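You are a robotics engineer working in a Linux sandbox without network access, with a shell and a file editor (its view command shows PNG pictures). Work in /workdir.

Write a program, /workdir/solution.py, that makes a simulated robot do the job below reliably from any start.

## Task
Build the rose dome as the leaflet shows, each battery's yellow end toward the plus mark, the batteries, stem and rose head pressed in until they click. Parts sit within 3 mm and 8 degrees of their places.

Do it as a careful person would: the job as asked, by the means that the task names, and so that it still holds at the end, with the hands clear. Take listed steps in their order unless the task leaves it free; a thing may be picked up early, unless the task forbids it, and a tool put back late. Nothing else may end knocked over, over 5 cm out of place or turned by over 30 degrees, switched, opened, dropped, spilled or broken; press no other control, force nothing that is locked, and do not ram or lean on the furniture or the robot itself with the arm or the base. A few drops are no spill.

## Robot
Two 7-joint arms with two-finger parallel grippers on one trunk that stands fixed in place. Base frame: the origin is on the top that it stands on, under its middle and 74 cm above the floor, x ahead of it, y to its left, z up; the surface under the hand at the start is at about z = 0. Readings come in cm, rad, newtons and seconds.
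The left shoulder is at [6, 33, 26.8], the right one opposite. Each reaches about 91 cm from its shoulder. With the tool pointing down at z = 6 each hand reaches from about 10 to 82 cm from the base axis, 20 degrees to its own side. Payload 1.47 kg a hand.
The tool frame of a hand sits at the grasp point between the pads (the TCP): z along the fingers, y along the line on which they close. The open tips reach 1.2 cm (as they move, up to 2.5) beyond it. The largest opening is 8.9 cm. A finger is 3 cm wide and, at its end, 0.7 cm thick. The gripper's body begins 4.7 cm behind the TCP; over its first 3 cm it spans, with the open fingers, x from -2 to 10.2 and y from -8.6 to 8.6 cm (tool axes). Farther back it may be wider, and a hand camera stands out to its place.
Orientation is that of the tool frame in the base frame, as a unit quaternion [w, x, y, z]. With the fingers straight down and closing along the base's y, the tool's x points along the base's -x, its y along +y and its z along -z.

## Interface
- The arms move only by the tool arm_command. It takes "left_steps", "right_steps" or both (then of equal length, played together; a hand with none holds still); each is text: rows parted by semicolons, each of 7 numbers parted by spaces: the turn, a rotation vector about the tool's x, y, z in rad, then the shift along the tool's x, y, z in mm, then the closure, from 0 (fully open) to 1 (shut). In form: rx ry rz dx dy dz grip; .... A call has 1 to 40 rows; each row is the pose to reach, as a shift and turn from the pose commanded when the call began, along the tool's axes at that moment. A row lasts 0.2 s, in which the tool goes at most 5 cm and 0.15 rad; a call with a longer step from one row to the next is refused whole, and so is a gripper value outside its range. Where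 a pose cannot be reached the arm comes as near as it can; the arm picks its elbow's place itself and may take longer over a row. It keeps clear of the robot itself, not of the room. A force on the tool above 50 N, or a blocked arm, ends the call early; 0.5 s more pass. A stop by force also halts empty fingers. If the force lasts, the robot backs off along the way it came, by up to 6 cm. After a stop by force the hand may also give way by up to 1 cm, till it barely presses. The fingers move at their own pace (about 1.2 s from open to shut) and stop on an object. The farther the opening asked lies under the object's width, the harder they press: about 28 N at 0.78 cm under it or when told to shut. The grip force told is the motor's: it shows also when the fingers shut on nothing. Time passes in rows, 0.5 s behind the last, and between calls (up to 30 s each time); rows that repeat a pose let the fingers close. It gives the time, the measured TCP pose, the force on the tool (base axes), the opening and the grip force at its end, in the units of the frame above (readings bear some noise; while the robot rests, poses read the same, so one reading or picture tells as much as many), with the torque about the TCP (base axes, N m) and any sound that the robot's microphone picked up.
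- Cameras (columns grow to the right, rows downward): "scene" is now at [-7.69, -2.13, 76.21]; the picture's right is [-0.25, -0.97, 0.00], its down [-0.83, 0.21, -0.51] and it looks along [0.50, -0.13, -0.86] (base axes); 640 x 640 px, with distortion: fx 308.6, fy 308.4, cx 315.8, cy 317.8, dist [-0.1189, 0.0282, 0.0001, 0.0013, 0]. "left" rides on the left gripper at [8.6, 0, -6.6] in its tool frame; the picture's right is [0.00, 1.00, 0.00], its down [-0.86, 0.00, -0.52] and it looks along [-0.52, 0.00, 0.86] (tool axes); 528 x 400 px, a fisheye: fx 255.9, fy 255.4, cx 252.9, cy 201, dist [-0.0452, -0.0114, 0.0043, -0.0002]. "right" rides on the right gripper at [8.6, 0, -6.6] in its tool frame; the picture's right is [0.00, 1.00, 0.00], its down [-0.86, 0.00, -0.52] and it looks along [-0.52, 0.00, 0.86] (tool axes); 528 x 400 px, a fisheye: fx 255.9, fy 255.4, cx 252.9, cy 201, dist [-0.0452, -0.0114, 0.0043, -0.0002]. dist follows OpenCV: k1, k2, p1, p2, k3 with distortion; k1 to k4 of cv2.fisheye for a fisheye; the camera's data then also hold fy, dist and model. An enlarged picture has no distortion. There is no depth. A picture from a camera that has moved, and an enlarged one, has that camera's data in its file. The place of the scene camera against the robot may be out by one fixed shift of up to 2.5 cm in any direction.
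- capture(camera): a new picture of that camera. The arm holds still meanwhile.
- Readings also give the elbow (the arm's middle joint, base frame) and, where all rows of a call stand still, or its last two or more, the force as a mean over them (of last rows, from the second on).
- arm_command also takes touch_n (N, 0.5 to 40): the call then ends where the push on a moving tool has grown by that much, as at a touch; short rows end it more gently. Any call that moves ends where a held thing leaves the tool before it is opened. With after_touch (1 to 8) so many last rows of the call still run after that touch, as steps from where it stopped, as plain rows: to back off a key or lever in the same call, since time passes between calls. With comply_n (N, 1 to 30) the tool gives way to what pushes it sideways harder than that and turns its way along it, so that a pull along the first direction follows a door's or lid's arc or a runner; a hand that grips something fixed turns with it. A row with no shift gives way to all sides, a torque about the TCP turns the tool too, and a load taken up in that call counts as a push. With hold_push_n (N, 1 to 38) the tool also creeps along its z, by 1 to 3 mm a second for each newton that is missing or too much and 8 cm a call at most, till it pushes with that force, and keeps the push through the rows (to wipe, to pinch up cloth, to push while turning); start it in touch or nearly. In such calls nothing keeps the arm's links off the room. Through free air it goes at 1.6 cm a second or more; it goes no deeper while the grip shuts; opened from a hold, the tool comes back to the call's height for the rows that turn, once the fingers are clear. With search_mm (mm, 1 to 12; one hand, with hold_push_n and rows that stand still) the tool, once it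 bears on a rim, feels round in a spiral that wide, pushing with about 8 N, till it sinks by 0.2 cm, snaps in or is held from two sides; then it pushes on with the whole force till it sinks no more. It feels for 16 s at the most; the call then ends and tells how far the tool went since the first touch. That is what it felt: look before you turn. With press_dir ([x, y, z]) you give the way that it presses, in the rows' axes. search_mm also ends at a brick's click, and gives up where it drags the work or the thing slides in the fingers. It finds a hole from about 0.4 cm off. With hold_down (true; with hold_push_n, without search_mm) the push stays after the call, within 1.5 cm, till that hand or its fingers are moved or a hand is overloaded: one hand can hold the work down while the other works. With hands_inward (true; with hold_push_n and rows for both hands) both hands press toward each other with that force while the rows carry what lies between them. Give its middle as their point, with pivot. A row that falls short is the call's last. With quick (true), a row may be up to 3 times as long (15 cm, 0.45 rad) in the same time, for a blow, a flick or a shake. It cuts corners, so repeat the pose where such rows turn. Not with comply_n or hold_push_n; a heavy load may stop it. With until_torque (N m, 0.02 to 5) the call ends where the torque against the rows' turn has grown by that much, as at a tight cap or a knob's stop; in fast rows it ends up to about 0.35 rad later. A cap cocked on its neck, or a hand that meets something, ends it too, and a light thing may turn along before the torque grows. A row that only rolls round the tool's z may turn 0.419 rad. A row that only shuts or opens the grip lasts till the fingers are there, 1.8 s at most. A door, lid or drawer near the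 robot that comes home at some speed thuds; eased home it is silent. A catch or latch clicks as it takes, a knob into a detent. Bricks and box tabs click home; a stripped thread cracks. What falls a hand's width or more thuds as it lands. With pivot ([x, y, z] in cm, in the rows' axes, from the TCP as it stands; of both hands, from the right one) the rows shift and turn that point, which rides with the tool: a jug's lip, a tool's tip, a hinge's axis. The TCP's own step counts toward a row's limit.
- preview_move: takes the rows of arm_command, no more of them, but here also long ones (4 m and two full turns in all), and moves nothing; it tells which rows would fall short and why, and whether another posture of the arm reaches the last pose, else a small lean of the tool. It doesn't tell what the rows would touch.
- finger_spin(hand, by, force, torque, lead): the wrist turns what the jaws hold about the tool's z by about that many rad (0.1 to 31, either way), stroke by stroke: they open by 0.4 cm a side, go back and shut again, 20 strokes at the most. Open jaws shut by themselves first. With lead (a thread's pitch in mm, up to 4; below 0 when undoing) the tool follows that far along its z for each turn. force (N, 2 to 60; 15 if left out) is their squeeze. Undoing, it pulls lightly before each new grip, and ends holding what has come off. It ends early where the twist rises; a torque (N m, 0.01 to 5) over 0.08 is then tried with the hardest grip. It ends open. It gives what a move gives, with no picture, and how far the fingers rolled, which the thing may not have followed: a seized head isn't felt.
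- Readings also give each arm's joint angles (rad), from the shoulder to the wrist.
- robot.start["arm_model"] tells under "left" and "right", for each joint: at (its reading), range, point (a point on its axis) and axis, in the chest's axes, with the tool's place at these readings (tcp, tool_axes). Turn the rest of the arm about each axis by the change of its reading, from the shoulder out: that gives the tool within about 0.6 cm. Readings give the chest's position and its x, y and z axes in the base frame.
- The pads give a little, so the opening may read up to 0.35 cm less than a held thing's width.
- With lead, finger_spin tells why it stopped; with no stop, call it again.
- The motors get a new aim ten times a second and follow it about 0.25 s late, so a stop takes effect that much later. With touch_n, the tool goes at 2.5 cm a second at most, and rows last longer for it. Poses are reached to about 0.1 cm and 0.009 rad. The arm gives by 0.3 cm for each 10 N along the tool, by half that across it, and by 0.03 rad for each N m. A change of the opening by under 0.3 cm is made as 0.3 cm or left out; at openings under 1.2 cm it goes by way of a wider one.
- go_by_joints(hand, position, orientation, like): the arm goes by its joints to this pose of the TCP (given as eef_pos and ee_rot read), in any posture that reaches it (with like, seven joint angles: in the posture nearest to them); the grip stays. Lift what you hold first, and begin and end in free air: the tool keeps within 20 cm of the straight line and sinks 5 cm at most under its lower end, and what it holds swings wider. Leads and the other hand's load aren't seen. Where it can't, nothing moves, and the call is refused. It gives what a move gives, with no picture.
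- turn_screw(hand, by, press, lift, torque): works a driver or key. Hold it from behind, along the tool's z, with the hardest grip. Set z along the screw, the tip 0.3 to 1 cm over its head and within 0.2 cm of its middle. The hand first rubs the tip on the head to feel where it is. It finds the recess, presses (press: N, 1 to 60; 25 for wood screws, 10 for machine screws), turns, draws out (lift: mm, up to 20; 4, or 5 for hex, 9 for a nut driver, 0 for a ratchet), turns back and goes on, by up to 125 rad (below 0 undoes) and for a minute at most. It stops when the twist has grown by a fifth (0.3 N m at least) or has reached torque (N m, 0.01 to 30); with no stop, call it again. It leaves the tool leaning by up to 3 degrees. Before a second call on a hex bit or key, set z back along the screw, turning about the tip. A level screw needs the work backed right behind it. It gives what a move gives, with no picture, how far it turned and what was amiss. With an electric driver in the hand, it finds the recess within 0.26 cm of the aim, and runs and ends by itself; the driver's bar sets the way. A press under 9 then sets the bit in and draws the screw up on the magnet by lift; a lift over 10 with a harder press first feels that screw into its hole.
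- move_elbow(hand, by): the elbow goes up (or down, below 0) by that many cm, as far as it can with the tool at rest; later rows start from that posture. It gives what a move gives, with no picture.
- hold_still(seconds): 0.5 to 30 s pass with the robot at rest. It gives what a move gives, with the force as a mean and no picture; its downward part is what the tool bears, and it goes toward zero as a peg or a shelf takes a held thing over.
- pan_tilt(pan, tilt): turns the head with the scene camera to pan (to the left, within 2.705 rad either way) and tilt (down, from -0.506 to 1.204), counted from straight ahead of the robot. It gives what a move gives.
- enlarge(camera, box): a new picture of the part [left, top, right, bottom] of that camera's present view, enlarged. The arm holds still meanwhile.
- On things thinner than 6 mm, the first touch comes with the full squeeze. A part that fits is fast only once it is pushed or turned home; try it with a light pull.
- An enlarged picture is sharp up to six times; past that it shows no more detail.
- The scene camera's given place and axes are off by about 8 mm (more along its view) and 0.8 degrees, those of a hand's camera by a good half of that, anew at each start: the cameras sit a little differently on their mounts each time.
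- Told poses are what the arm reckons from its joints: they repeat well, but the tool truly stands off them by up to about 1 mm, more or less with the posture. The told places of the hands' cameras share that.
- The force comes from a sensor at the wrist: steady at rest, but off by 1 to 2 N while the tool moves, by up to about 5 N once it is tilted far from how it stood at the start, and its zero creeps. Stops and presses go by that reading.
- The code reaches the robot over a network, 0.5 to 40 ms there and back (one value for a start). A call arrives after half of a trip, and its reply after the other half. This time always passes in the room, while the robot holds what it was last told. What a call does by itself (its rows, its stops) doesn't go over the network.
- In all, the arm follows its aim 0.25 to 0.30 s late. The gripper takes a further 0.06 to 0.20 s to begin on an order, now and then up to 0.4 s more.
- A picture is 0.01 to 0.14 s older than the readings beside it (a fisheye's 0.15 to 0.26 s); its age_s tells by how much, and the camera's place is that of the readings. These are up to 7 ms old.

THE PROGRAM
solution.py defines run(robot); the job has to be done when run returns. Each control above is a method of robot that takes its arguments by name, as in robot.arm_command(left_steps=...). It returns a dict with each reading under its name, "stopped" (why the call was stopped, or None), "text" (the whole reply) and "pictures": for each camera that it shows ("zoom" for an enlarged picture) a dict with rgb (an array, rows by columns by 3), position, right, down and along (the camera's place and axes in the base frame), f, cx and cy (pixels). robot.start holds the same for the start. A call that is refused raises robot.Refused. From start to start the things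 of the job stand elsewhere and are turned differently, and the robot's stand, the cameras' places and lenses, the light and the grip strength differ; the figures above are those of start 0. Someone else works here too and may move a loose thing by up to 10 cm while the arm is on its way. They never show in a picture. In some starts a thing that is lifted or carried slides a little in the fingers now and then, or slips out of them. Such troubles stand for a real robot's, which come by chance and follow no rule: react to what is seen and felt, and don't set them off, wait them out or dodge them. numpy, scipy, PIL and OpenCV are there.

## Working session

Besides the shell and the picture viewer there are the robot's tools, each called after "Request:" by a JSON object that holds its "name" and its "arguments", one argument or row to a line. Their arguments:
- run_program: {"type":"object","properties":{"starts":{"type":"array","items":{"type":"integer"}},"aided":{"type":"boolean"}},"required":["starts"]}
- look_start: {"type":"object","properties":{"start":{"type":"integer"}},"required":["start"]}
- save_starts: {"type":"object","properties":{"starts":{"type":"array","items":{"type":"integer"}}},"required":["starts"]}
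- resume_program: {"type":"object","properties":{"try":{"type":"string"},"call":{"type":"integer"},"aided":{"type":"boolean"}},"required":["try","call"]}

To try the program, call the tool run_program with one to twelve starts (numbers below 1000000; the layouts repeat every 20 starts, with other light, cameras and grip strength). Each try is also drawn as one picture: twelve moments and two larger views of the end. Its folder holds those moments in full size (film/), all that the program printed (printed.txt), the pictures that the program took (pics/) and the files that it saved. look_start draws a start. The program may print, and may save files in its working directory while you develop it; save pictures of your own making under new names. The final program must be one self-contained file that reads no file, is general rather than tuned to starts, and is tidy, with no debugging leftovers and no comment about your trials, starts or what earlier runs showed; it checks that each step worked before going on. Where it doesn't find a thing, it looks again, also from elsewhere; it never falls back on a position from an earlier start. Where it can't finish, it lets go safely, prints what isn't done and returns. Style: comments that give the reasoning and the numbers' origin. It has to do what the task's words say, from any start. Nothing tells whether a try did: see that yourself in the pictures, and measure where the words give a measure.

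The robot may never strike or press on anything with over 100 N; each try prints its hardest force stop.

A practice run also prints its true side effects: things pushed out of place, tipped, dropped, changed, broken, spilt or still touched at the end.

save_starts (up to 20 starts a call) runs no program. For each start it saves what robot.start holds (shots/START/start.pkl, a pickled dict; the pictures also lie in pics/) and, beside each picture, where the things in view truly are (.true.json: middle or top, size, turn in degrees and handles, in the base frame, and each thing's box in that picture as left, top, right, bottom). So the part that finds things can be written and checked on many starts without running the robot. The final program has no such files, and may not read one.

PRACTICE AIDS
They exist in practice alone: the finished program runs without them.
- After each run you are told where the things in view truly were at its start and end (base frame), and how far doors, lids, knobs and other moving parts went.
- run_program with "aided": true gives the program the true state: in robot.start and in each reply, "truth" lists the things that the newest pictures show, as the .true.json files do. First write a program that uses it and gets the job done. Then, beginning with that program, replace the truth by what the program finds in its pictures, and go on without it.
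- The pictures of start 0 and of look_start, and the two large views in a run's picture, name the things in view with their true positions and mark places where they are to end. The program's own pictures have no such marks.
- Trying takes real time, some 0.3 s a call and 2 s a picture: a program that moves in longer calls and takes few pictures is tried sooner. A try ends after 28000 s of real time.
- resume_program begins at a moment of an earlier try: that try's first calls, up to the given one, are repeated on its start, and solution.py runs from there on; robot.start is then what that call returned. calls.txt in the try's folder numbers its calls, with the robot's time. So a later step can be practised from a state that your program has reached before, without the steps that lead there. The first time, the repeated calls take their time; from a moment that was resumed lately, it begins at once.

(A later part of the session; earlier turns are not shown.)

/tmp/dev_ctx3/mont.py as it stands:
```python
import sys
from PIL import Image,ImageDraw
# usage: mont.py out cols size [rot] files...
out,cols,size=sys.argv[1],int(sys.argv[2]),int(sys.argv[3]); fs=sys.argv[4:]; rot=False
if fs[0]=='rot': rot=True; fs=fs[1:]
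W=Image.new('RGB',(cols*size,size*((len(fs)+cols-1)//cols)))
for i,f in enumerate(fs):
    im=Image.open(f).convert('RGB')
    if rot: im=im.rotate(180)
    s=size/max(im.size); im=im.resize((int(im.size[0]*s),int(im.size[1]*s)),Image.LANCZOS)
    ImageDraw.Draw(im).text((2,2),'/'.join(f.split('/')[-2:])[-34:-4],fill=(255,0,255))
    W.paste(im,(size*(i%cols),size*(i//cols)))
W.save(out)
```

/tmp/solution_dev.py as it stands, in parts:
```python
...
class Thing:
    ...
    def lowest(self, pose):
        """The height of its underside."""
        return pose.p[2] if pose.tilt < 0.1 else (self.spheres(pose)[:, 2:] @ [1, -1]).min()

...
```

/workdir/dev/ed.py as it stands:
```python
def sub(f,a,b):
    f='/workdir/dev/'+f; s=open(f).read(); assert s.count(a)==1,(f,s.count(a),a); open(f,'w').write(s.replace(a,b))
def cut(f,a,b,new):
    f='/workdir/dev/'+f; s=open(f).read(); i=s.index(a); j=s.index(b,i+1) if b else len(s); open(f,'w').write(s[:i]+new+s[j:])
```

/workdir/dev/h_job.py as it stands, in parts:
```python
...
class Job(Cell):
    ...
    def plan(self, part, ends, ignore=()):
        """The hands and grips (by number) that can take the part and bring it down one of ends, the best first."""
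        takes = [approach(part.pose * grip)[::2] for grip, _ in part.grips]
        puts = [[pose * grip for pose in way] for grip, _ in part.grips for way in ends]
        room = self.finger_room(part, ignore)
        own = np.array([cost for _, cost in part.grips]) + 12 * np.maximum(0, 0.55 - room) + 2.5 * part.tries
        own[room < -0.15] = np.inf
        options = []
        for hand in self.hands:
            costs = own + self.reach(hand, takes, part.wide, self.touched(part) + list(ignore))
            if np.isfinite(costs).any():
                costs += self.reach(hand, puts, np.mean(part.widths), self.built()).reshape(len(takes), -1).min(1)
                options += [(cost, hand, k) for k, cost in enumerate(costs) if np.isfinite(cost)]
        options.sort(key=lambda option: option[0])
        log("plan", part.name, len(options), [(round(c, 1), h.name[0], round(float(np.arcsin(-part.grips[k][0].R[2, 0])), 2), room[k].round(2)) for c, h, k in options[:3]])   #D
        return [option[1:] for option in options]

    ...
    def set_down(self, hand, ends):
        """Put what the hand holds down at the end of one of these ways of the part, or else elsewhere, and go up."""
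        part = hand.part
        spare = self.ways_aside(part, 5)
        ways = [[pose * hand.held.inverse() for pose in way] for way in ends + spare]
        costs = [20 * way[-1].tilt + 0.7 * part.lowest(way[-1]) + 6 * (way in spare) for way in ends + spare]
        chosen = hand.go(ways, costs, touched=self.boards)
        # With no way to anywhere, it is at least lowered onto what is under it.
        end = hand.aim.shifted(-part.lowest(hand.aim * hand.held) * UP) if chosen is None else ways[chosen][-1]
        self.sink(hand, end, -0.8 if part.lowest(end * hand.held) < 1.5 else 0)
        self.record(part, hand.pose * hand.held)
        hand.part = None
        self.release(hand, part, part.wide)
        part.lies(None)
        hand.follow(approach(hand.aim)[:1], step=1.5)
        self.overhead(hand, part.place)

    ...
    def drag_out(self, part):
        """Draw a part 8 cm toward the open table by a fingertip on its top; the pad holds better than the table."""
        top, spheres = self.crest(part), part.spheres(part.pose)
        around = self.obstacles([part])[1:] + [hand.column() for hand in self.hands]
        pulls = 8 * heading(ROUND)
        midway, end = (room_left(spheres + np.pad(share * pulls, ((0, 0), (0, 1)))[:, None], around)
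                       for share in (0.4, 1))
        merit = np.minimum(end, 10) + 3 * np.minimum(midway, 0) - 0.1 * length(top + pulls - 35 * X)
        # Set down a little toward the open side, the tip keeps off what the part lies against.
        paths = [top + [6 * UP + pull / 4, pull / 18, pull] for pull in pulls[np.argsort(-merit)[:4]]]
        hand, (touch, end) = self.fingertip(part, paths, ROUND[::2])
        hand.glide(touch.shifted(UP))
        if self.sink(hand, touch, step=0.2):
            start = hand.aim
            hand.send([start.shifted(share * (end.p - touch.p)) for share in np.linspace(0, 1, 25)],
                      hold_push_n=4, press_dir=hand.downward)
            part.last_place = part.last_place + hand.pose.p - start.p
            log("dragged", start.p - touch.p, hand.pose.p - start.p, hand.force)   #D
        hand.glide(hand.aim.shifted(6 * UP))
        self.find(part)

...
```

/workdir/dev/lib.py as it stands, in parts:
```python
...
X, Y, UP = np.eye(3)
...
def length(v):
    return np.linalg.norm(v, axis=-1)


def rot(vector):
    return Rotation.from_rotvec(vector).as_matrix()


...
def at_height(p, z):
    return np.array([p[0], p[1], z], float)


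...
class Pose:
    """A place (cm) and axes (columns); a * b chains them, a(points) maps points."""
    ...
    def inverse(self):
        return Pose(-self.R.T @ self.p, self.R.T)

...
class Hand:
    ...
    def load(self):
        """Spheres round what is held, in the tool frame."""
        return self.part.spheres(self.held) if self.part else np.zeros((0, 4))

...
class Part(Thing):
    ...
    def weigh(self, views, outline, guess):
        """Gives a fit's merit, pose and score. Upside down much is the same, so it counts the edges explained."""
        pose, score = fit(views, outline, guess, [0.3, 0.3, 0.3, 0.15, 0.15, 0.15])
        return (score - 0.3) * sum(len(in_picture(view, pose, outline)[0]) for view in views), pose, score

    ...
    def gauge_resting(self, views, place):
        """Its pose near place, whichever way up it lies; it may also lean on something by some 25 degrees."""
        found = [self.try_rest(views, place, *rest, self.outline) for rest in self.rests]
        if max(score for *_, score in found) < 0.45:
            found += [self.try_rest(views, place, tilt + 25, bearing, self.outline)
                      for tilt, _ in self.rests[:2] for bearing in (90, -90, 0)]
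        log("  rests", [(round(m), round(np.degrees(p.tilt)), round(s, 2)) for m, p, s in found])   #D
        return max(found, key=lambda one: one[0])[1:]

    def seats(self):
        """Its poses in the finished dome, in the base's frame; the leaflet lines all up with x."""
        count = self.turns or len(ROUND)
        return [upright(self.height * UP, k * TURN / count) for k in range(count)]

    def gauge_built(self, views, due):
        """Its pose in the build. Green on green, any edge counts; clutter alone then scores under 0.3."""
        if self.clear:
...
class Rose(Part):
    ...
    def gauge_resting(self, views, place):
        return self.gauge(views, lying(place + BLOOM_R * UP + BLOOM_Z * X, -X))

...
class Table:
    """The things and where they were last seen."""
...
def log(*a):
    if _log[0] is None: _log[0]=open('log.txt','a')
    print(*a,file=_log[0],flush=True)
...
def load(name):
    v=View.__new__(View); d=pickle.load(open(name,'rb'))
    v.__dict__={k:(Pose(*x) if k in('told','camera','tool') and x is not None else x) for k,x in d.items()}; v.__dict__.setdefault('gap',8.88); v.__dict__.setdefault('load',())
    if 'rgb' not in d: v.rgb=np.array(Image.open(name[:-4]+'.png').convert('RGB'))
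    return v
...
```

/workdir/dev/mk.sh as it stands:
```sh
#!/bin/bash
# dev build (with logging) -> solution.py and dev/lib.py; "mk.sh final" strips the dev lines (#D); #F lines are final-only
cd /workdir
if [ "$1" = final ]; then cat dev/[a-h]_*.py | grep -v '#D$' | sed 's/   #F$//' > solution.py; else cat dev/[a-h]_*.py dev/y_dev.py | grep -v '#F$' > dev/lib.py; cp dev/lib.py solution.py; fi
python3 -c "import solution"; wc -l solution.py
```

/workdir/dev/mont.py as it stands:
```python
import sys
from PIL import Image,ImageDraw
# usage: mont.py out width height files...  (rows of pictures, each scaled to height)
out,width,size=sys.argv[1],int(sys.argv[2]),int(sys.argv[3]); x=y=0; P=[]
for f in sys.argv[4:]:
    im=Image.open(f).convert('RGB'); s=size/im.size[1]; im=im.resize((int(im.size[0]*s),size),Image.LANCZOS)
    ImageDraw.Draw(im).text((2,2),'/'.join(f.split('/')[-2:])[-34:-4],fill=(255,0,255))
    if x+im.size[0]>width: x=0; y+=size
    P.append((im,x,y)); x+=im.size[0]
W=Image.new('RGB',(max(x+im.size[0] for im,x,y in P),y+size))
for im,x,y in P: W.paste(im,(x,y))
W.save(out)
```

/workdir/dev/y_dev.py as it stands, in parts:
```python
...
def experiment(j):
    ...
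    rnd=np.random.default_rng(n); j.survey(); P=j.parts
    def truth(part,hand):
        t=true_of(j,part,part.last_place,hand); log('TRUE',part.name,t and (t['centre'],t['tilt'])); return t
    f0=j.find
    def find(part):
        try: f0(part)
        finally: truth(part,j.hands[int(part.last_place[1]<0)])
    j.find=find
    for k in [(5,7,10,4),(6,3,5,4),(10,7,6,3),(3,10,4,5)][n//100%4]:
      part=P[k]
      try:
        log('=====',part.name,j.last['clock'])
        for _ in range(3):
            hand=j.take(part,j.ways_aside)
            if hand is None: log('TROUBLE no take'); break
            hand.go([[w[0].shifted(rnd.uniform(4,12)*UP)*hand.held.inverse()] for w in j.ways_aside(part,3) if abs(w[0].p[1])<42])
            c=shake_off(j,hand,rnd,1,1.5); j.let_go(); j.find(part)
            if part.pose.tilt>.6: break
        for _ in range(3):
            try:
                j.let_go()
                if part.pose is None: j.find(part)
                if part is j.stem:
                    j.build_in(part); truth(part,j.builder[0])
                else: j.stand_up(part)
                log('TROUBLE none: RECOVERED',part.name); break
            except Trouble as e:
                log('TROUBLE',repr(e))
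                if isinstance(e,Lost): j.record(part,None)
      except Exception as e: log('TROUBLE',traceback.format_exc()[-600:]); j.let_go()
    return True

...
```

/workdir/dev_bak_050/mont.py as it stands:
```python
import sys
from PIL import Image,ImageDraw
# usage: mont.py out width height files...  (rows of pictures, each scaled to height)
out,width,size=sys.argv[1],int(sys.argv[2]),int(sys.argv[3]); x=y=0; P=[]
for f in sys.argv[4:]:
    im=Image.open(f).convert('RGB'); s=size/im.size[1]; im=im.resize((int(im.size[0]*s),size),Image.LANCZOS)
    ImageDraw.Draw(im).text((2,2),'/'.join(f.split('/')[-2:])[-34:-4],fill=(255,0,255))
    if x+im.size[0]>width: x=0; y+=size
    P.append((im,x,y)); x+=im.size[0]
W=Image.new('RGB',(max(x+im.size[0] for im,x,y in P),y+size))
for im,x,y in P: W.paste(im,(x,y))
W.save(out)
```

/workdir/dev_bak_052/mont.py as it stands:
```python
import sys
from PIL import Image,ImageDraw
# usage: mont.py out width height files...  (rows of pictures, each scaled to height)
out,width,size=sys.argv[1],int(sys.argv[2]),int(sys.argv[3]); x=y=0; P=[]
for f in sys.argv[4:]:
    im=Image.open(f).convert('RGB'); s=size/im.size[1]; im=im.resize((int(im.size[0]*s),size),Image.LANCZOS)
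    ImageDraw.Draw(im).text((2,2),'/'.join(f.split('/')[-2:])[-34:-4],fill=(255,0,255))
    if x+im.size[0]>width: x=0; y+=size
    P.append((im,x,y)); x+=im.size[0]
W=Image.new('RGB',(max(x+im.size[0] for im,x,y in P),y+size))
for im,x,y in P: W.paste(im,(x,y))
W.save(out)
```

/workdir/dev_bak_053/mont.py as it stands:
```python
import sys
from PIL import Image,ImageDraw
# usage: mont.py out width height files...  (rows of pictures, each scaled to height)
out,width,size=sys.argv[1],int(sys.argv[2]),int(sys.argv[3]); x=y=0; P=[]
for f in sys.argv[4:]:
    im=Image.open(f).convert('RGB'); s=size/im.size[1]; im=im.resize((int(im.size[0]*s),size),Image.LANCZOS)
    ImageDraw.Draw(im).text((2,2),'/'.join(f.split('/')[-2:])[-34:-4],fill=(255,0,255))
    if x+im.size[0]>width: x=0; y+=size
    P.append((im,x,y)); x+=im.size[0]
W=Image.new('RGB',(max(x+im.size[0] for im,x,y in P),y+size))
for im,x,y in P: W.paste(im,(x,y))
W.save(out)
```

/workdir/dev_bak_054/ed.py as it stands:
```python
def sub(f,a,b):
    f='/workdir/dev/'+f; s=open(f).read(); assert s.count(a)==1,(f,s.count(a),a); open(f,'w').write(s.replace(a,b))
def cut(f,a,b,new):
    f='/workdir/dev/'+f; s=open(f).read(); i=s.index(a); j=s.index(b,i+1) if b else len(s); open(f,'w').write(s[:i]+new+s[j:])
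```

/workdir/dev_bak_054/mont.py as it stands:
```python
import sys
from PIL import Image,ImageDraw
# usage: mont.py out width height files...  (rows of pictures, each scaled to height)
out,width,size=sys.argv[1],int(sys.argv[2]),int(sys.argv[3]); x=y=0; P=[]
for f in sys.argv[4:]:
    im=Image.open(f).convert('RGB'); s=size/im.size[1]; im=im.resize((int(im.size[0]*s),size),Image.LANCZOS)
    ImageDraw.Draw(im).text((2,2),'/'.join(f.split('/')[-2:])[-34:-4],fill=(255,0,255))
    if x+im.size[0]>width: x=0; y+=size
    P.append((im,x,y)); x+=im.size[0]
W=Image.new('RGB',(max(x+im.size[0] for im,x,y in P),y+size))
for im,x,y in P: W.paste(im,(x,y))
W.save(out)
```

View /tmp/m.png

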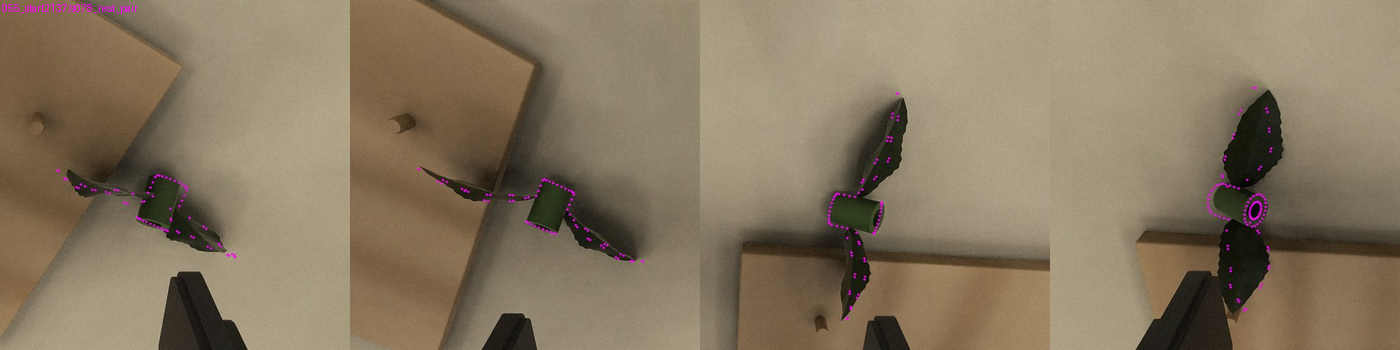

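```bash
cd /workdir && cat /tmp/restset.py; ls /tmp/resttest*.py; cat /tmp/resttest.py; sed -n '/^def search/,$p' dev/c_cam.py | head -120; nproc
```

```text
import sys,glob,re,pickle,os; sys.path.insert(0,'dev')
from lib import *
out=[]
for f in sorted(glob.glob('runs/0[45]*/log.txt')):
    d=os.path.dirname(f)
    if int(d[5:8])<47: continue
    pend=[]; name=None
    for line in open(f):
        m=re.match(r'\s+\[(\d+_rest_\w+) cpu',line)
        if m: name=m.group(1)
        m=re.match(r'size up (.*?) \[(.*?)\] tilt (\d+) score ([\d.]+)',line)
        if m: pend.append(dict(dir=d,view=name,part=m.group(1),p=np.array(m.group(2).split(),float),tilt=int(m.group(3)),score=float(m.group(4))))
        m=re.match(r'TRUE (.*?) (None|\(.*\))',line)
        if m:
            t=eval(m.group(2))
            for e in pend:
                if e['part']==m.group(1): e['true']=t; out.append(e)
            pend=[]
        if line.startswith(('tipped','turned over','DROPPED')): pend=[]
keep_=[]
for e in out:
    fs=sorted(glob.glob(f"{e['dir']}/v{e['view']}?.pkl"))
    if not fs or e['true'] is None: continue
    vs=[pickle.load(open(x,'rb')) for x in fs]
    eyes=[v['camera'][0] for v in vs]; pts=[v['camera'][0]+v['camera'][1][:,2] for v in vs]
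    c=crossing(eyes,pts,np.array([*e['p'][:2],1.]))
    e['files']=fs; e['aim']=c; e['far']=length((c-np.array(e['true'][0]))[:2]); keep_.append(e)
pickle.dump(keep_,open('/tmp/restset.pkl','wb'))
import collections
print(len(keep_)); print(collections.Counter((e['part'],e['far']<4.5,e['score']>.35) for e in keep_))
for e in keep_:
    if e['far']<6 and (e['score']<.4 or e['part']=='light ring'): print(e['dir'],e['view'],e['aim'].round(1),e['true'],round(e['far'],1),e['tilt'],e['score'])
/tmp/resttest.py
/tmp/resttest2.py
/tmp/resttest3.py
import sys,glob,pickle,time; sys.path.insert(0,'dev')
import lib
from lib import *
from multiprocessing import Pool
S=pickle.load(open('/tmp/restset.pkl','rb'))
def one(e):
    L=[]; lib.log=lambda *a:L.append(a)
    T=Table(); part=[p for p in T.parts if p.name==e['part']][0]
    views=[load(f) for f in e['files']]; t=np.array(e['true'][0]); rnd=np.random.default_rng(int(e['view'][:3]))
    neg=e['far']>8
    floor=0 if neg else {3.1:1,6.5:4.8,6.6:4.8,2.6:0}.get(t[2],0)
    place=at_height(e['p'],0) if neg else at_height(t[:2]+rnd.normal(size=2)*.6,floor)
    t0=time.process_time(); pose,s=part.gauge_resting(views,place)
    return '%s %s %s old %d %.2f new %d %.2f off %.1f %.0fs %s'%(e['dir'][5:],e['view'],'NEG' if neg else e['true'][1],e['tilt'],e['score'],np.degrees(pose.tilt),s,length(pose(.55*UP)-t),time.process_time()-t0,L[-1][1])
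R=[e for e in S if e['part']=='light ring']
todo=[e for e in R if e['far']<4.5]+[e for e in R if e['far']>8 and e['score']>.12][::5]
with Pool(2) as p:
    for r in p.imap(one,todo): print(r,flush=True)
def search(view, outline, guesses, reach, level=UP):
    """Slide each guess across the picture by up to reach cm; gives the best pose and its score.

    The shift is made in the plane at right angles to level.
    """
    scale = view.scale(guesses[0].p)
    shrink = max(1.0, reach * scale / 40, scale / 30)
    image = cv2.GaussianBlur(view.shades, (0, 0), 0.6 * shrink)
    n = int(reach * scale / shrink) + 1
    shifts = np.mgrid[-n:n + 1, -n:n + 1].reshape(2, -1).T * shrink
    shifts = shifts[length(shifts) <= reach * scale + shrink]
    best = guesses[0], 0.0
    for guess in guesses:
        rows, pixels, normals = in_picture(view, guess, outline)
        if len(rows) < 8:
            continue
        grid, side = pixels[:, None] + shifts, 1.5 * shrink * normals[:, None]
        strength = contrast(sample(image, grid - side) - sample(image, grid + side), rows[:, None, 9:])
        score = np.tanh(strength / 0.25).mean(0)
        if score.max() > best[1]:
            anchor = guess(rows[:, :3].mean(0))
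            ray = view.rays(view.pixels(anchor) + shifts[score.argmax()])
            reached = view.camera.p + ray * (level @ (anchor - view.camera.p)) / (level @ ray)
            best = guess.shifted(reached - anchor), float(score.max())
    return best


def scan(view, rows, yaws, middle, radius, pitch, count=6):
    """Try an outline, as seen from above, at every place of the table near middle and at each yaw.

    Gives the best few poses with their scores (0 to 1).
    """
    n, margin = int(radius / pitch), int(length(rows[:, :2]).max() / pitch) + 3
    grid = at_height(middle, 0) + pitch * np.mgrid[-n - margin:n + margin + 1, -n - margin:n + margin + 1,
                                                   0:1][..., 0].transpose(1, 2, 0)
    image = cv2.GaussianBlur(view.shades, (0, 0), max(0.01, 0.5 * pitch * view.scale(at_height(middle, 0)) - 1))
    # The picture is laid flat once for each height and cue, so that trying all places is a shift.
    kinds, kind = np.unique(np.column_stack([np.round(2 * rows[:, 2]) / 2, rows[:, 9:]]), axis=0, return_inverse=True)
    flat = [sample(image @ np.float32(k[1:] / 0.3), view.pixels(grid + k[0] * UP)) for k in kinds]
    scores = np.zeros((len(yaws), 2 * n + 1, 2 * n + 1), np.float32)
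    for score, yaw in zip(scores, yaws):
        at = turned(upright([0, 0, 0], yaw), rows)
        inside, outside = (np.rint(at[:, :2] / pitch + s * at[:, 6:8]).astype(int) + margin for s in (-1.1, 1.1))
        for k, (a, b), (c, d) in zip(kind.ravel(), inside, outside):
            step = flat[k][a:a + 2 * n + 1, b:b + 2 * n + 1] - flat[k][c:c + 2 * n + 1, d:d + 2 * n + 1]
            score += np.clip(step, -1, 1, out=step)
    places = grid[margin:-margin, margin:-margin]
    best = scores.max(0) / len(rows) * view.shows(places + rows[:, 2].max() * UP)
    found = []
    for _ in range(count):
        i, j = np.unravel_index(best.argmax(), best.shape)
        found.append((upright(places[i, j], yaws[scores[:, i, j].argmax()]), float(best[i, j])))
        best[length(places - places[i, j]) < 1.5 + 0.3 * margin * pitch] = 0
    return found


def crossing(eyes, points, guess):
    """Where the lines from the eyes through these points meet; guess settles what they leave open."""
    across = [np.eye(3) - np.outer(way, way) for way in unit(np.array(points) - eyes)]
    weak = 0.001 * np.eye(3)
    return np.linalg.solve(sum(across) + weak, sum(a @ eye for a, eye in zip(across, eyes)) + weak @ guess)


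def locate(views, outline, guesses, reach, spread):
    """Find an outline within reach cm of one of the guesses in each view, then fit it in all."""
    found = [search(view, outline, guesses, reach) for view in views]
    best = max(found, key=lambda f: f[1])[0]
    middle = best.R @ outline(100 * UP)[:, :3].mean(0)
    points = [pose.p + middle for pose, _ in found]
    met = crossing([view.camera.p for view in views], points, best.p + middle) - middle
    if spread[2] > 0.1 and length(met - best.p) < 3 * spread[2] + 0.3:
        best = Pose(met, best.R)
    return fit(views, outline, best, spread)


def calibrate(views, found, guess, tool):
    """The camera's true pose in its told frame; gives that mount and the thing's pose.

    All views but the last show one thing that stands on the table near the pose guess, the last
    one shows the hand's own fingertips with the tool at tool. found: their edges in each view.
    """
    def unpack(x):
        return Pose(x[:3], rot(x[3:6])), upright(at_height(guess.p, 0) + x[6:9], guess.yaw + x[9])

    def misses(x):
        mount, pose = unpack(x)
        return np.concatenate([beside(view, tool if view is views[-1] else pose, edges, view.told * mount)
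                               for view, edges in zip(views, found)])

    # A mount is off by about 5 mm and half a degree; the arm knows the table's height to 1 mm.
    spread = np.array([0.5, 0.5, 0.5, 0.01, 0.01, 0.01, 2, 2, 0.03, 0.2])
    # The arm's own errors don't enter the view of the fingertips, so that counts for much more.
    weights = np.concatenate([edges[3] for edges in found[:-1]] + [25 * found[-1][3]])
    x = np.zeros(10)
    for tolerance in (1.0, 0.3, 0.1):
        x = solve_edges(misses, weights, spread, tolerance, x)
    return unpack(x)


2
```

```bash
cd /workdir && cp -r dev dev_bak_056 && python3 - <<'EOF'
import sys; sys.path.insert(0,'dev')
from ed import *
sub('e_things.py','''        log("  rests", [(round(m), round(np.degrees(p.tilt)), round(s, 2)) for m, p, s in found])   #D
        return max(found, key=lambda one: one[0])[1:]
''','''        log("  rests", [(round(m), round(np.degrees(p.tilt)), round(s, 2)) for m, p, s in found])   #D
        _, pose, score = max(found, key=lambda one: one[0])
        for _ in range(2):
            if 0.2 < score < 0.45:   # a fit only mends small turns, so it is begun anew from all round
                middle = Pose(self.solid[:, :3].mean(0))
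                found += [self.weigh(views, self.outline, pose * middle * Pose(R=rot(turn)) * middle.inverse())
                          for turn in 0.3 * np.vstack([np.eye(3), -np.eye(3)])]
                _, pose, score = max(found, key=lambda one: one[0])
        return pose, score
''')
EOF
dev/mk.sh; python3 /tmp/restset.py | tail -60 | cut -c1-200
cat > /tmp/resttest4.py <<'EOF'
import sys,glob,pickle,time; sys.path.insert(0,'dev')
import lib
from lib import *
from multiprocessing import Pool
S=pickle.load(open('/tmp/restset.pkl','rb'))
def one(e):
    L=[]; lib.log=lambda *a:L.append(a)
    T=Table(); part=[p for p in T.parts if p.name==e['part']][0]
    views=[load(f) for f in e['files']]; t=np.array(e['true'][0]); rnd=np.random.default_rng(int(e['view'][:3]))
    neg=e['far']>8
    floor=0 if neg or t[2]<2 else t[2]-1
    place=at_height(e['p'],0) if neg else at_height(t[:2]+rnd.normal(size=2)*.5,floor)
    t0=time.process_time(); pose,s=part.gauge_resting(views,place)
    b=max(L[-1][1])
    return '%s %s %s old %d %.2f new %d %.2f off %.1f %.0fs'%(e['dir'][5:],e['view'],'NEG' if neg else e['true'][1],b[1],b[2],np.degrees(pose.tilt),s,length(pose(.8*UP)-t),time.process_time()-t0)
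R=[e for e in S if e['part']!='rose head']
todo=[e for e in R if e['far']<4.5 and e['score']<.45][::2]+[e for e in R if e['far']>8 and e['score']>.22][::2]
print(len(todo),flush=True)
with Pool(2) as p:
    for r in p.imap(one,todo): print(r,flush=True)
EOF
(OMP_NUM_THREADS=1 timeout 3000 python3 /tmp/resttest4.py > /tmp/resttest4.out 2>&1 &) ; sleep 240; cat /tmp/resttest4.out
```

```text
2806 solution.py
runs/048_start1113 008_rest_ring [57.5 34.1  2.8] ([57.6, 34.0, 0.6], 180) 0.1 180 0.77
runs/048_start1113 016_rest_ring [38.8  6.8  3.6] ([39.7, 4.8, 2.1], 90) 2.2 180 0.0
runs/048_start1113 044_rest_ring [39.5  6.9  3.6] ([39.7, 4.8, 2.1], 90) 2.1 180 0.0
runs/049_start2108 037_rest_ring [46.9 45.8  5. ] ([46.2, 45.6, 3.1], 90) 0.7 90 0.52
runs/049_start2108 039_rest_ring [49.5 45.7  6.8] ([47.9, 44.5, 2.6], 146) 2.0 34 0.34
runs/049_start2108 056_rest_ring [49.5 45.7  6.7] ([47.9, 44.5, 2.6], 146) 2.0 34 0.36
runs/049_start2111 041_rest_ring [ 14.7 -11.   11.4] ([12.4, -14.3, 0.6], 0) 4.0 0 0.63
runs/049_start2310 034_rest_ring [43.7 -6.5  3.3] ([42.7, -8.6, 0.6], 0) 2.3 0 0.93
runs/049_start2319 032_rest_ring [20.8  7.   4.2] ([20.0, 6.9, 0.6], 180) 0.8 180 0.77
runs/049_start2319 035_rest_ring [46.6  0.1  3.7] ([47.4, -0.4, 2.1], 90) 0.9 173 0.07
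runs/049_start2319 049_rest_ring [48.2 -0.4  3.6] ([47.4, -0.4, 2.1], 90) 0.8 92 0.33
runs/049_start2319 061_rest_ring [48.2 -0.4  3.6] ([47.4, -0.4, 2.1], 90) 0.8 178 0.07
runs/049_start2319 077_rest_ring [47.2  1.2  4.2] ([47.4, -0.4, 2.1], 90) 1.6 90 0.46
runs/049_start2319 082_rest_ring [47.   2.   4.2] ([46.9, 2.0, 0.6], 0) 0.2 0 0.97
runs/051_start2402 044_rest_stem [32.8 28.8  3.5] ([37.2, 28.0, 0.5], 94) 4.4 1 0.14
runs/051_start2504 036_rest_ring [ 42.8 -34.    9.4] ([43.0, -34.3, 0.6], 0) 0.3 0 0.9
runs/051_start2504 121_rest_bow [ 31.2 -44.2   6. ] ([27.1, -42.6, 2.6], 90) 4.4 152 0.15
runs/051_start2504 122_rest_bow [ 25.1 -45.9   3.1] ([27.1, -42.6, 2.6], 90) 3.8 154 0.16
runs/051_start2504 139_rest_bow [ 31.3 -46.7   6.1] ([27.1, -42.6, 2.6], 90) 5.9 24 0.15
runs/051_start2504 143_rest_bow [ 31.9 -42.2   4.9] ([27.1, -42.6, 2.6], 90) 4.8 152 0.16
runs/051_start2504 176_rest_bow [ 32.2 -41.    4.1] ([27.1, -42.6, 2.6], 90) 5.4 31 0.17
runs/051_start2505 036_rest_ring [23.1  2.6  3.9] ([22.6, 2.3, 0.6], 0) 0.5 1 0.87
runs/051_start2509 039_rest_ring [17.9 12.4  8. ] ([15.9, 15.9, 0.6], 0) 4.1 0 0.92
runs/054_start2521 047_rest_ring [25.6 52.9  6.6] ([23.3, 50.4, 2.1], 90) 3.4 152 0.09
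runs/054_start2523 036_rest_ring [42.4  1.3  8.4] ([44.1, 2.4, 6.5], 25) 2.1 26 0.95
runs/054_start2523 070_rest_trio [37.  50.8  1.8] ([37.5, 50.0, 0.9], 51) 1.0 141 0.29
runs/054_start2523 071_rest_trio [33.3 53.9  2.7] ([37.5, 50.0, 0.9], 51) 5.7 149 0.3
runs/054_start2525 036_rest_ring [14.1  3.4  5.4] ([12.7, 7.2, 0.6], 0) 4.1 0 1.0
runs/054_start2530 036_rest_ring [36.6 11.1  7.9] ([37.4, 14.2, 6.6], 23) 3.2 157 0.99
runs/054_start2530 050_rest_ring [39.8 -6.4  5.1] ([38.6, -8.8, 2.1], 90) 2.6 155 0.0
runs/054_start2530 097_rest_ring [42.2 -8.5  3.9] ([38.6, -8.8, 2.1], 90) 3.6 151 0.11
runs/054_start2530 101_rest_ring [38.8 -6.2  4.1] ([38.6, -8.8, 2.1], 90) 2.6 155 0.04
runs/055_start2108 042_rest_ring [35.1 37.3  3.2] ([35.0, 38.4, 0.6], 0) 1.1 0 0.96
runs/055_start2136 063_rest_ring [28.4 -7.   7.7] ([28.4, -7.9, 5.5], 11) 1.0 11 0.92
runs/055_start2137 053_rest_ring [28.2 52.1  5.5] ([25.8, 51.9, 2.1], 90) 2.4 90 0.65
runs/055_start2137 056_rest_ring [29.6 50.9  6.2] ([27.1, 50.3, 0.6], 0) 2.5 0 0.94
runs/055_start2137 078_rest_pair [46.8 10.9  3.6] ([47.0, 11.2, 1.1], 50) 0.3 64 0.31
runs/055_start2137 079_rest_pair [47.4  7.   3.6] ([47.0, 11.2, 1.1], 50) 4.2 71 0.34
runs/055_start2137 100_rest_pair [46.9 10.9  3.6] ([47.0, 11.2, 1.1], 50) 0.3 68 0.16
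runs/055_start2137 101_rest_pair [47.4  7.1  3.6] ([47.0, 11.2, 1.1], 50) 4.1 70 0.34
runs/055_start2137 119_rest_pair [47.4  7.1  3.6] ([47.0, 11.2, 1.1], 50) 4.2 70 0.27
runs/055_start2137 137_rest_pair [47.4  7.   3.6] ([47.0, 11.2, 1.1], 50) 4.2 70 0.3
runs/055_start2319 042_rest_ring [17.7  8.2  6.3] ([15.9, 12.1, 0.6], 180) 4.3 180 0.77
runs/055_start2319 052_rest_ring [21.1  1.3  3.3] ([20.7, 1.2, 2.1], 90) 0.4 155 0.0
runs/055_start2319 070_rest_ring [22.8  0.1  3.4] ([20.7, 1.2, 2.1], 90) 2.4 90 0.64
runs/055_start2319 073_rest_ring [22.8  2.2  3.3] ([22.5, 2.1, 0.6], 0) 0.3 0 0.94
runs/055_start2346 052_rest_ring [21.6 -2.5  3.2] ([23.9, -2.4, 1.4], 156) 2.3 154 0.79
runs/055_start2346 057_rest_ring [ 41.8 -13.9   3.2] ([41.9, -13.8, 0.6], 0) 0.2 0 0.89
runs/055_start2347 042_rest_ring [42.6 -9.7  4. ] ([44.6, -11.4, 0.6], 0) 2.6 0 0.88
runs/055_start2521 038_rest_ring [32.5 26.   5.8] ([28.4, 27.6, 2.1], 90) 4.4 90 0.69
runs/055_start2530 036_rest_ring [36.6 11.1  7.8] ([38.8, 14.1, 6.5], 25) 3.7 25 0.97
runs/055_start2530 118_rest_bow [44.7 -7.   3.2] ([49.8, -4.3, 1.4], 144) 5.8 90 0.0
runs/055_start2532 039_rest_ring [27.  -1.5  2.8] ([26.5, -1.3, 0.6], 180) 0.5 180 0.75
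runs/055_start2532 044_rest_ring [ 48.1 -45.1   2.8] ([48.2, -45.5, 0.6], 0) 0.5 0 0.98
runs/055_start2532 093_rest_star [ 26.  -11.    7.4] ([26.5, -10.3, 5.6], 11) 0.9 10 0.36
runs/055_start2533 036_rest_ring [43.3 -1.5  5.7] ([41.7, -1.9, 0.6], 0) 1.6 0 0.77
runs/055_start2533 152_rest_bow [ 36.7 -32.7   7.5] ([35.5, -36.3, 1.4], 144) 3.8 93 0.18
runs/055_start2534 045_rest_ring [27.3 13.1  7.4] ([24.4, 15.7, 0.6], 0) 3.9 0 0.95
runs/055_start2535 036_rest_ring [43.  -6.4  2.7] ([43.5, -7.1, 0.6], 180) 0.9 179 0.75
runs/055_start2535 041_rest_ring [ 41.  -11.4   2.8] ([43.3, -11.7, 0.6], 0) 2.4 0 0.95
24
048_start1008 008_rest_bow 144 old 143 0.45 new 143 0.45 off 0.6 42s
048_start1008 101_rest_ring 90 old 90 0.56 new 89 0.56 off 0.3 7s
048_start1113 044_rest_ring 90 old 155 0.00 new 155 0.00 off 5.0 33s
049_start2108 056_rest_ring 146 old 146 0.72 new 146 0.72 off 0.2 32s
049_start2319 049_rest_ring 90 old 90 0.69 new 89 0.69 off 0.4 8s
051_start2402 044_rest_stem 94 old 1 0.16 new 0 0.16 off 1.9 8s
051_start2408 065_rest_stem 93 old 94 0.51 new 93 0.51 off 2.7 3s
051_start2504 122_rest_bow 90 old 90 0.40 new 89 0.40 off 0.5 42s
054_start2523 070_rest_trio 51 old 50 0.63 new 50 0.63 off 0.6 11s
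054_start2530 097_rest_ring 90 old 95 0.28 new 95 0.28 off 1.1 23s
055_start2137 078_rest_pair 50 old 63 0.33 new 50 0.69 off 0.2 42s
055_start2137 100_rest_pair 50 old 50 0.68 new 50 0.68 off 0.2 41s
055_start2137 119_rest_pair 50 old 50 0.68 new 49 0.68 off 0.2 37s
055_start2319 052_rest_ring 90 old 150 0.11 new 149 0.11 off 1.1 31s
055_start2533 119_rest_bow 144 old 145 0.43 new 145 0.43 off 0.6 39s
055_start2533 151_rest_bow 144 old 145 0.44 new 145 0.44 off 0.5 40s
```

```bash
cd /workdir && sed -n 375,420p runs/055_start2532/log.txt | cut -c1-200; sleep 100; tail -9 /tmp/resttest4.out; sed -n '/def column/,/^$/p' dev/b_arm.py
```

```text
plan leaf trio 0 []
  [113_glance_dome cpu 209]
glance dome right [ 43.56 -21.63   0.  ] missing []
plan leaf trio 0 []
plan leaf trio 0 []
plan leaf trio 0 []
plan leaf trio 0 []
MAKE WAY leaf trio
plan leaf trio 0 []
  [114_glance_dome cpu 211]
glance dome right [ 43.56 -21.63   0.  ] missing []
plan leaf trio 0 []
lowered [-0.    0.03  0.11] F [ 0.2 -0.2  0.3] M [0.16, -0.08, 0.0] 0.0 3
STOP [  7.65 -14.23   3.03] [  4.57 -15.47   4.49] [ 0.83 -0.47  0.85  3.02  0.53  0.76  2.71] [0.37] stopped in row 16 (right hand): the arm was blocked (arm near the robot's body); the commanded pos
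dragged [-0.    0.03  0.11] [-3.9  -1.65 -1.46] [-0.6 -0.9  0.1]
FIND leaf trio
  [115_glance_dome cpu 212]
glance dome right [ 43.56 -21.63   0.  ] missing []
  [116_find cpu 212]
  rests [(39, 3, 0.38), (153, 179, 0.61), (-85, 51, 0.1)]
  [117_rest_trio cpu 224]
size up leaf trio [ 12.03 -12.34   1.71] tilt 179 score 0.61
TRUE leaf trio ([11.7, -11.9, 0.9], 180)
plan leaf trio 0 []
  [118_glance_dome cpu 225]
glance dome right [ 43.81 -21.88   0.  ] missing []
plan leaf trio 0 []
TROUBLE sepal star no hand has room to take it and bring it down where it belongs
===== sepal star 1224.4
plan leaf trio 0 []
  [119_glance_dome cpu 226]
glance dome right [ 43.81 -21.88   0.  ] missing []
plan leaf trio 0 []
plan leaf trio 0 []
plan leaf trio 0 []
plan leaf trio 0 []
MAKE WAY leaf trio
plan leaf trio 0 []
  [120_glance_dome cpu 227]
glance dome right [ 43.81 -21.88   0.  ] missing []
plan leaf trio 0 []
lowered [ 0.01 -0.05  0.05] F [0.6 0.2 0.4] M [0.11, -0.02, 0.0] 0.0 3
dragged [ 0.01 -0.05  0.05] [-6.97 -2.76 -1.69] [ 1.8 -0.5  4.3]
FIND leaf trio
  [121_glance_dome cpu 228]
glance dome right [ 43.56 -21.63   0.  ] missing []
055_start2533 151_rest_bow 144 old 145 0.44 new 145 0.44 off 0.5 40s
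055_start2533 157_rest_bow 144 old 146 0.42 new 145 0.42 off 0.5 40s
048_start1008 074_rest_trio NEG old 3 0.36 new 2 0.37 off 22.9 48s
048_start1113 046_rest_ring NEG old 158 0.19 new 157 0.19 off 17.8 33s
049_start2319 046_rest_ring NEG old 91 0.27 new 91 0.29 off 35.6 34s
049_start2319 057_rest_ring NEG old 175 0.19 new 174 0.19 off 33.6 33s
049_start2319 069_rest_ring NEG old 170 0.19 new 169 0.19 off 33.7 34s
054_start2521 110_rest_ring NEG old 91 0.54 new 91 0.54 off 27.0 3s
054_start2530 140_rest_ring NEG old 89 0.58 new 89 0.58 off 41.5 7s
    def column(self):
        """The arm's own foot and shoulder: 6.5 cm in radius, 7 cm higher than the joint."""
        return cylinder(self.chain.shoulder, 6.5, self.chain.shoulder[2] + 7)
```

```bash
cd /workdir && python3 dev/mont.py /tmp/m.png 1400 330 runs/054_start2521/s110_rest_ring.jpg runs/054_start2530/s140_rest_ring.jpg; grep -A3 -B3 "110_rest_ring" runs/054_start2521/log.txt | cut -c1-200
```

```text
  rest 205 90 0.23 tilt 154
  rest 205 -90 0.24 tilt 154
  rest 205 0 0.24 tilt 154
  [110_rest_ring cpu 335]
size up light ring [ 1.09 32.69  2.27] tilt 91 score 0.24
  [111_find cpu 335]
  [112_find cpu 336]
```

View /tmp/m.png

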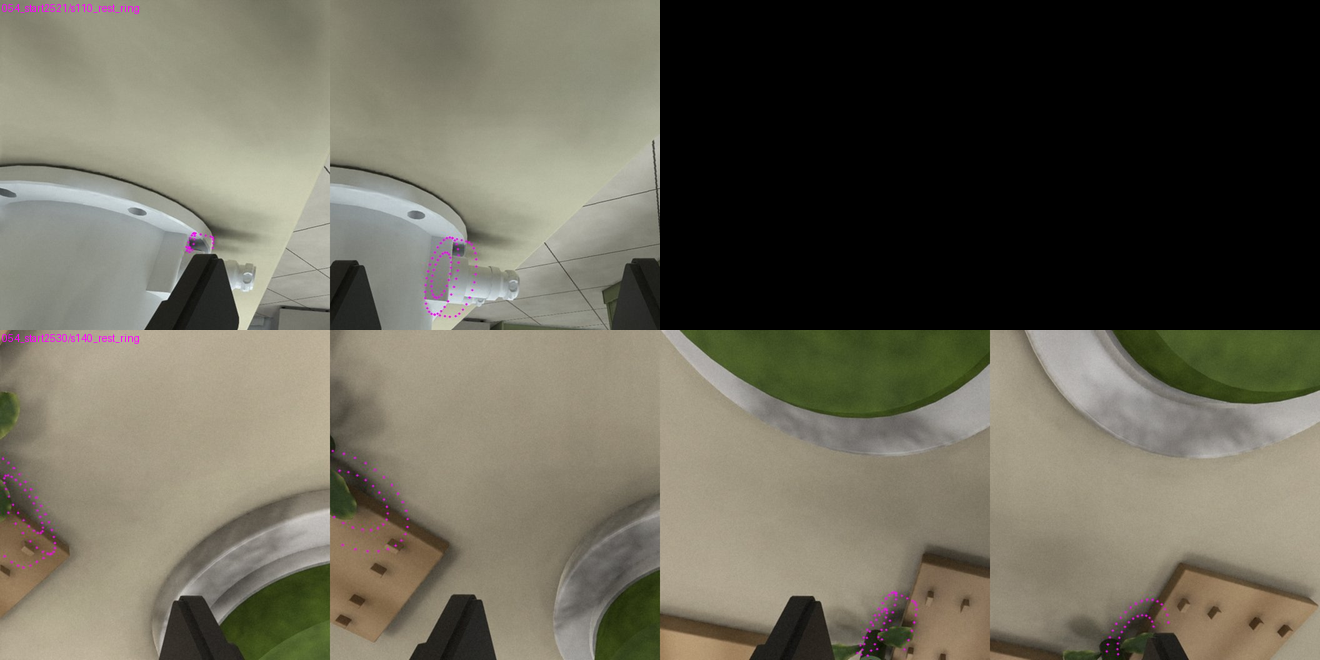

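```bash
cd /workdir && python3 - <<'EOF'
import sys; sys.path.insert(0,'dev')
from ed import *
sub('h_job.py','''        own[room < -0.15] = np.inf
''','''        own[(room < -0.15) | (part.tries > 2)] = np.inf
''')
sub('h_job.py','''0.1 * length(top + pulls - 35 * X)''','''0.4 * length(top + pulls - 35 * X)''')
sub('h_job.py','''        costs = [20 * way[-1].tilt + 0.7 * part.lowest(way[-1]) + 6 * (way in spare) for way in ends + spare]
''','''        # Leaning by up to 0.9 rad, a part falls onto its foot, unless it falls so far that it tumbles.
        costs = [20 * max(way[-1].tilt, 0.9) + 0.7 * part.lowest(way[-1]) + 6 * (way in spare) for way in ends + spare]
''')
EOF
sed -n '/^def experiment/,/^def forced/p' dev/y_dev.py | head -5
```

```text
def experiment(j):
    import traceback
    n=start_no(); log('start',n,os.getcwd())
    if 2000<=n<3000: return forced(j,n)
    if not 1000<=n<2000: return False
```

```bash
cd /workdir && python3 - <<'EOF'
import sys; sys.path.insert(0,'dev')
from ed import *
sub('h_job.py','(part.tries > 2)','(part.tries > 1)')
sub('y_dev.py','''    for k in [(5,7,10,4),(6,3,5,4),(10,7,6,3),(3,10,4,5)][n//100%4]:
      part=P[k]
''','''    for k in (10,)*5 if n>=1500 else [(5,7,10,4),(6,3,5,4),(10,7,6,3),(3,10,4,5)][n//100%4]:
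      part=P[k]
      if j.last['clock']>900: break
''')
sub('y_dev.py','''            except Trouble as e:
                log('TROUBLE',repr(e))
''','''            except Trouble as e:
                log('TROUBLE',repr(e))
                if j.last['clock']>1100: return True
''')
EOF
dev/mk.sh
```

```text
2809 solution.py
```

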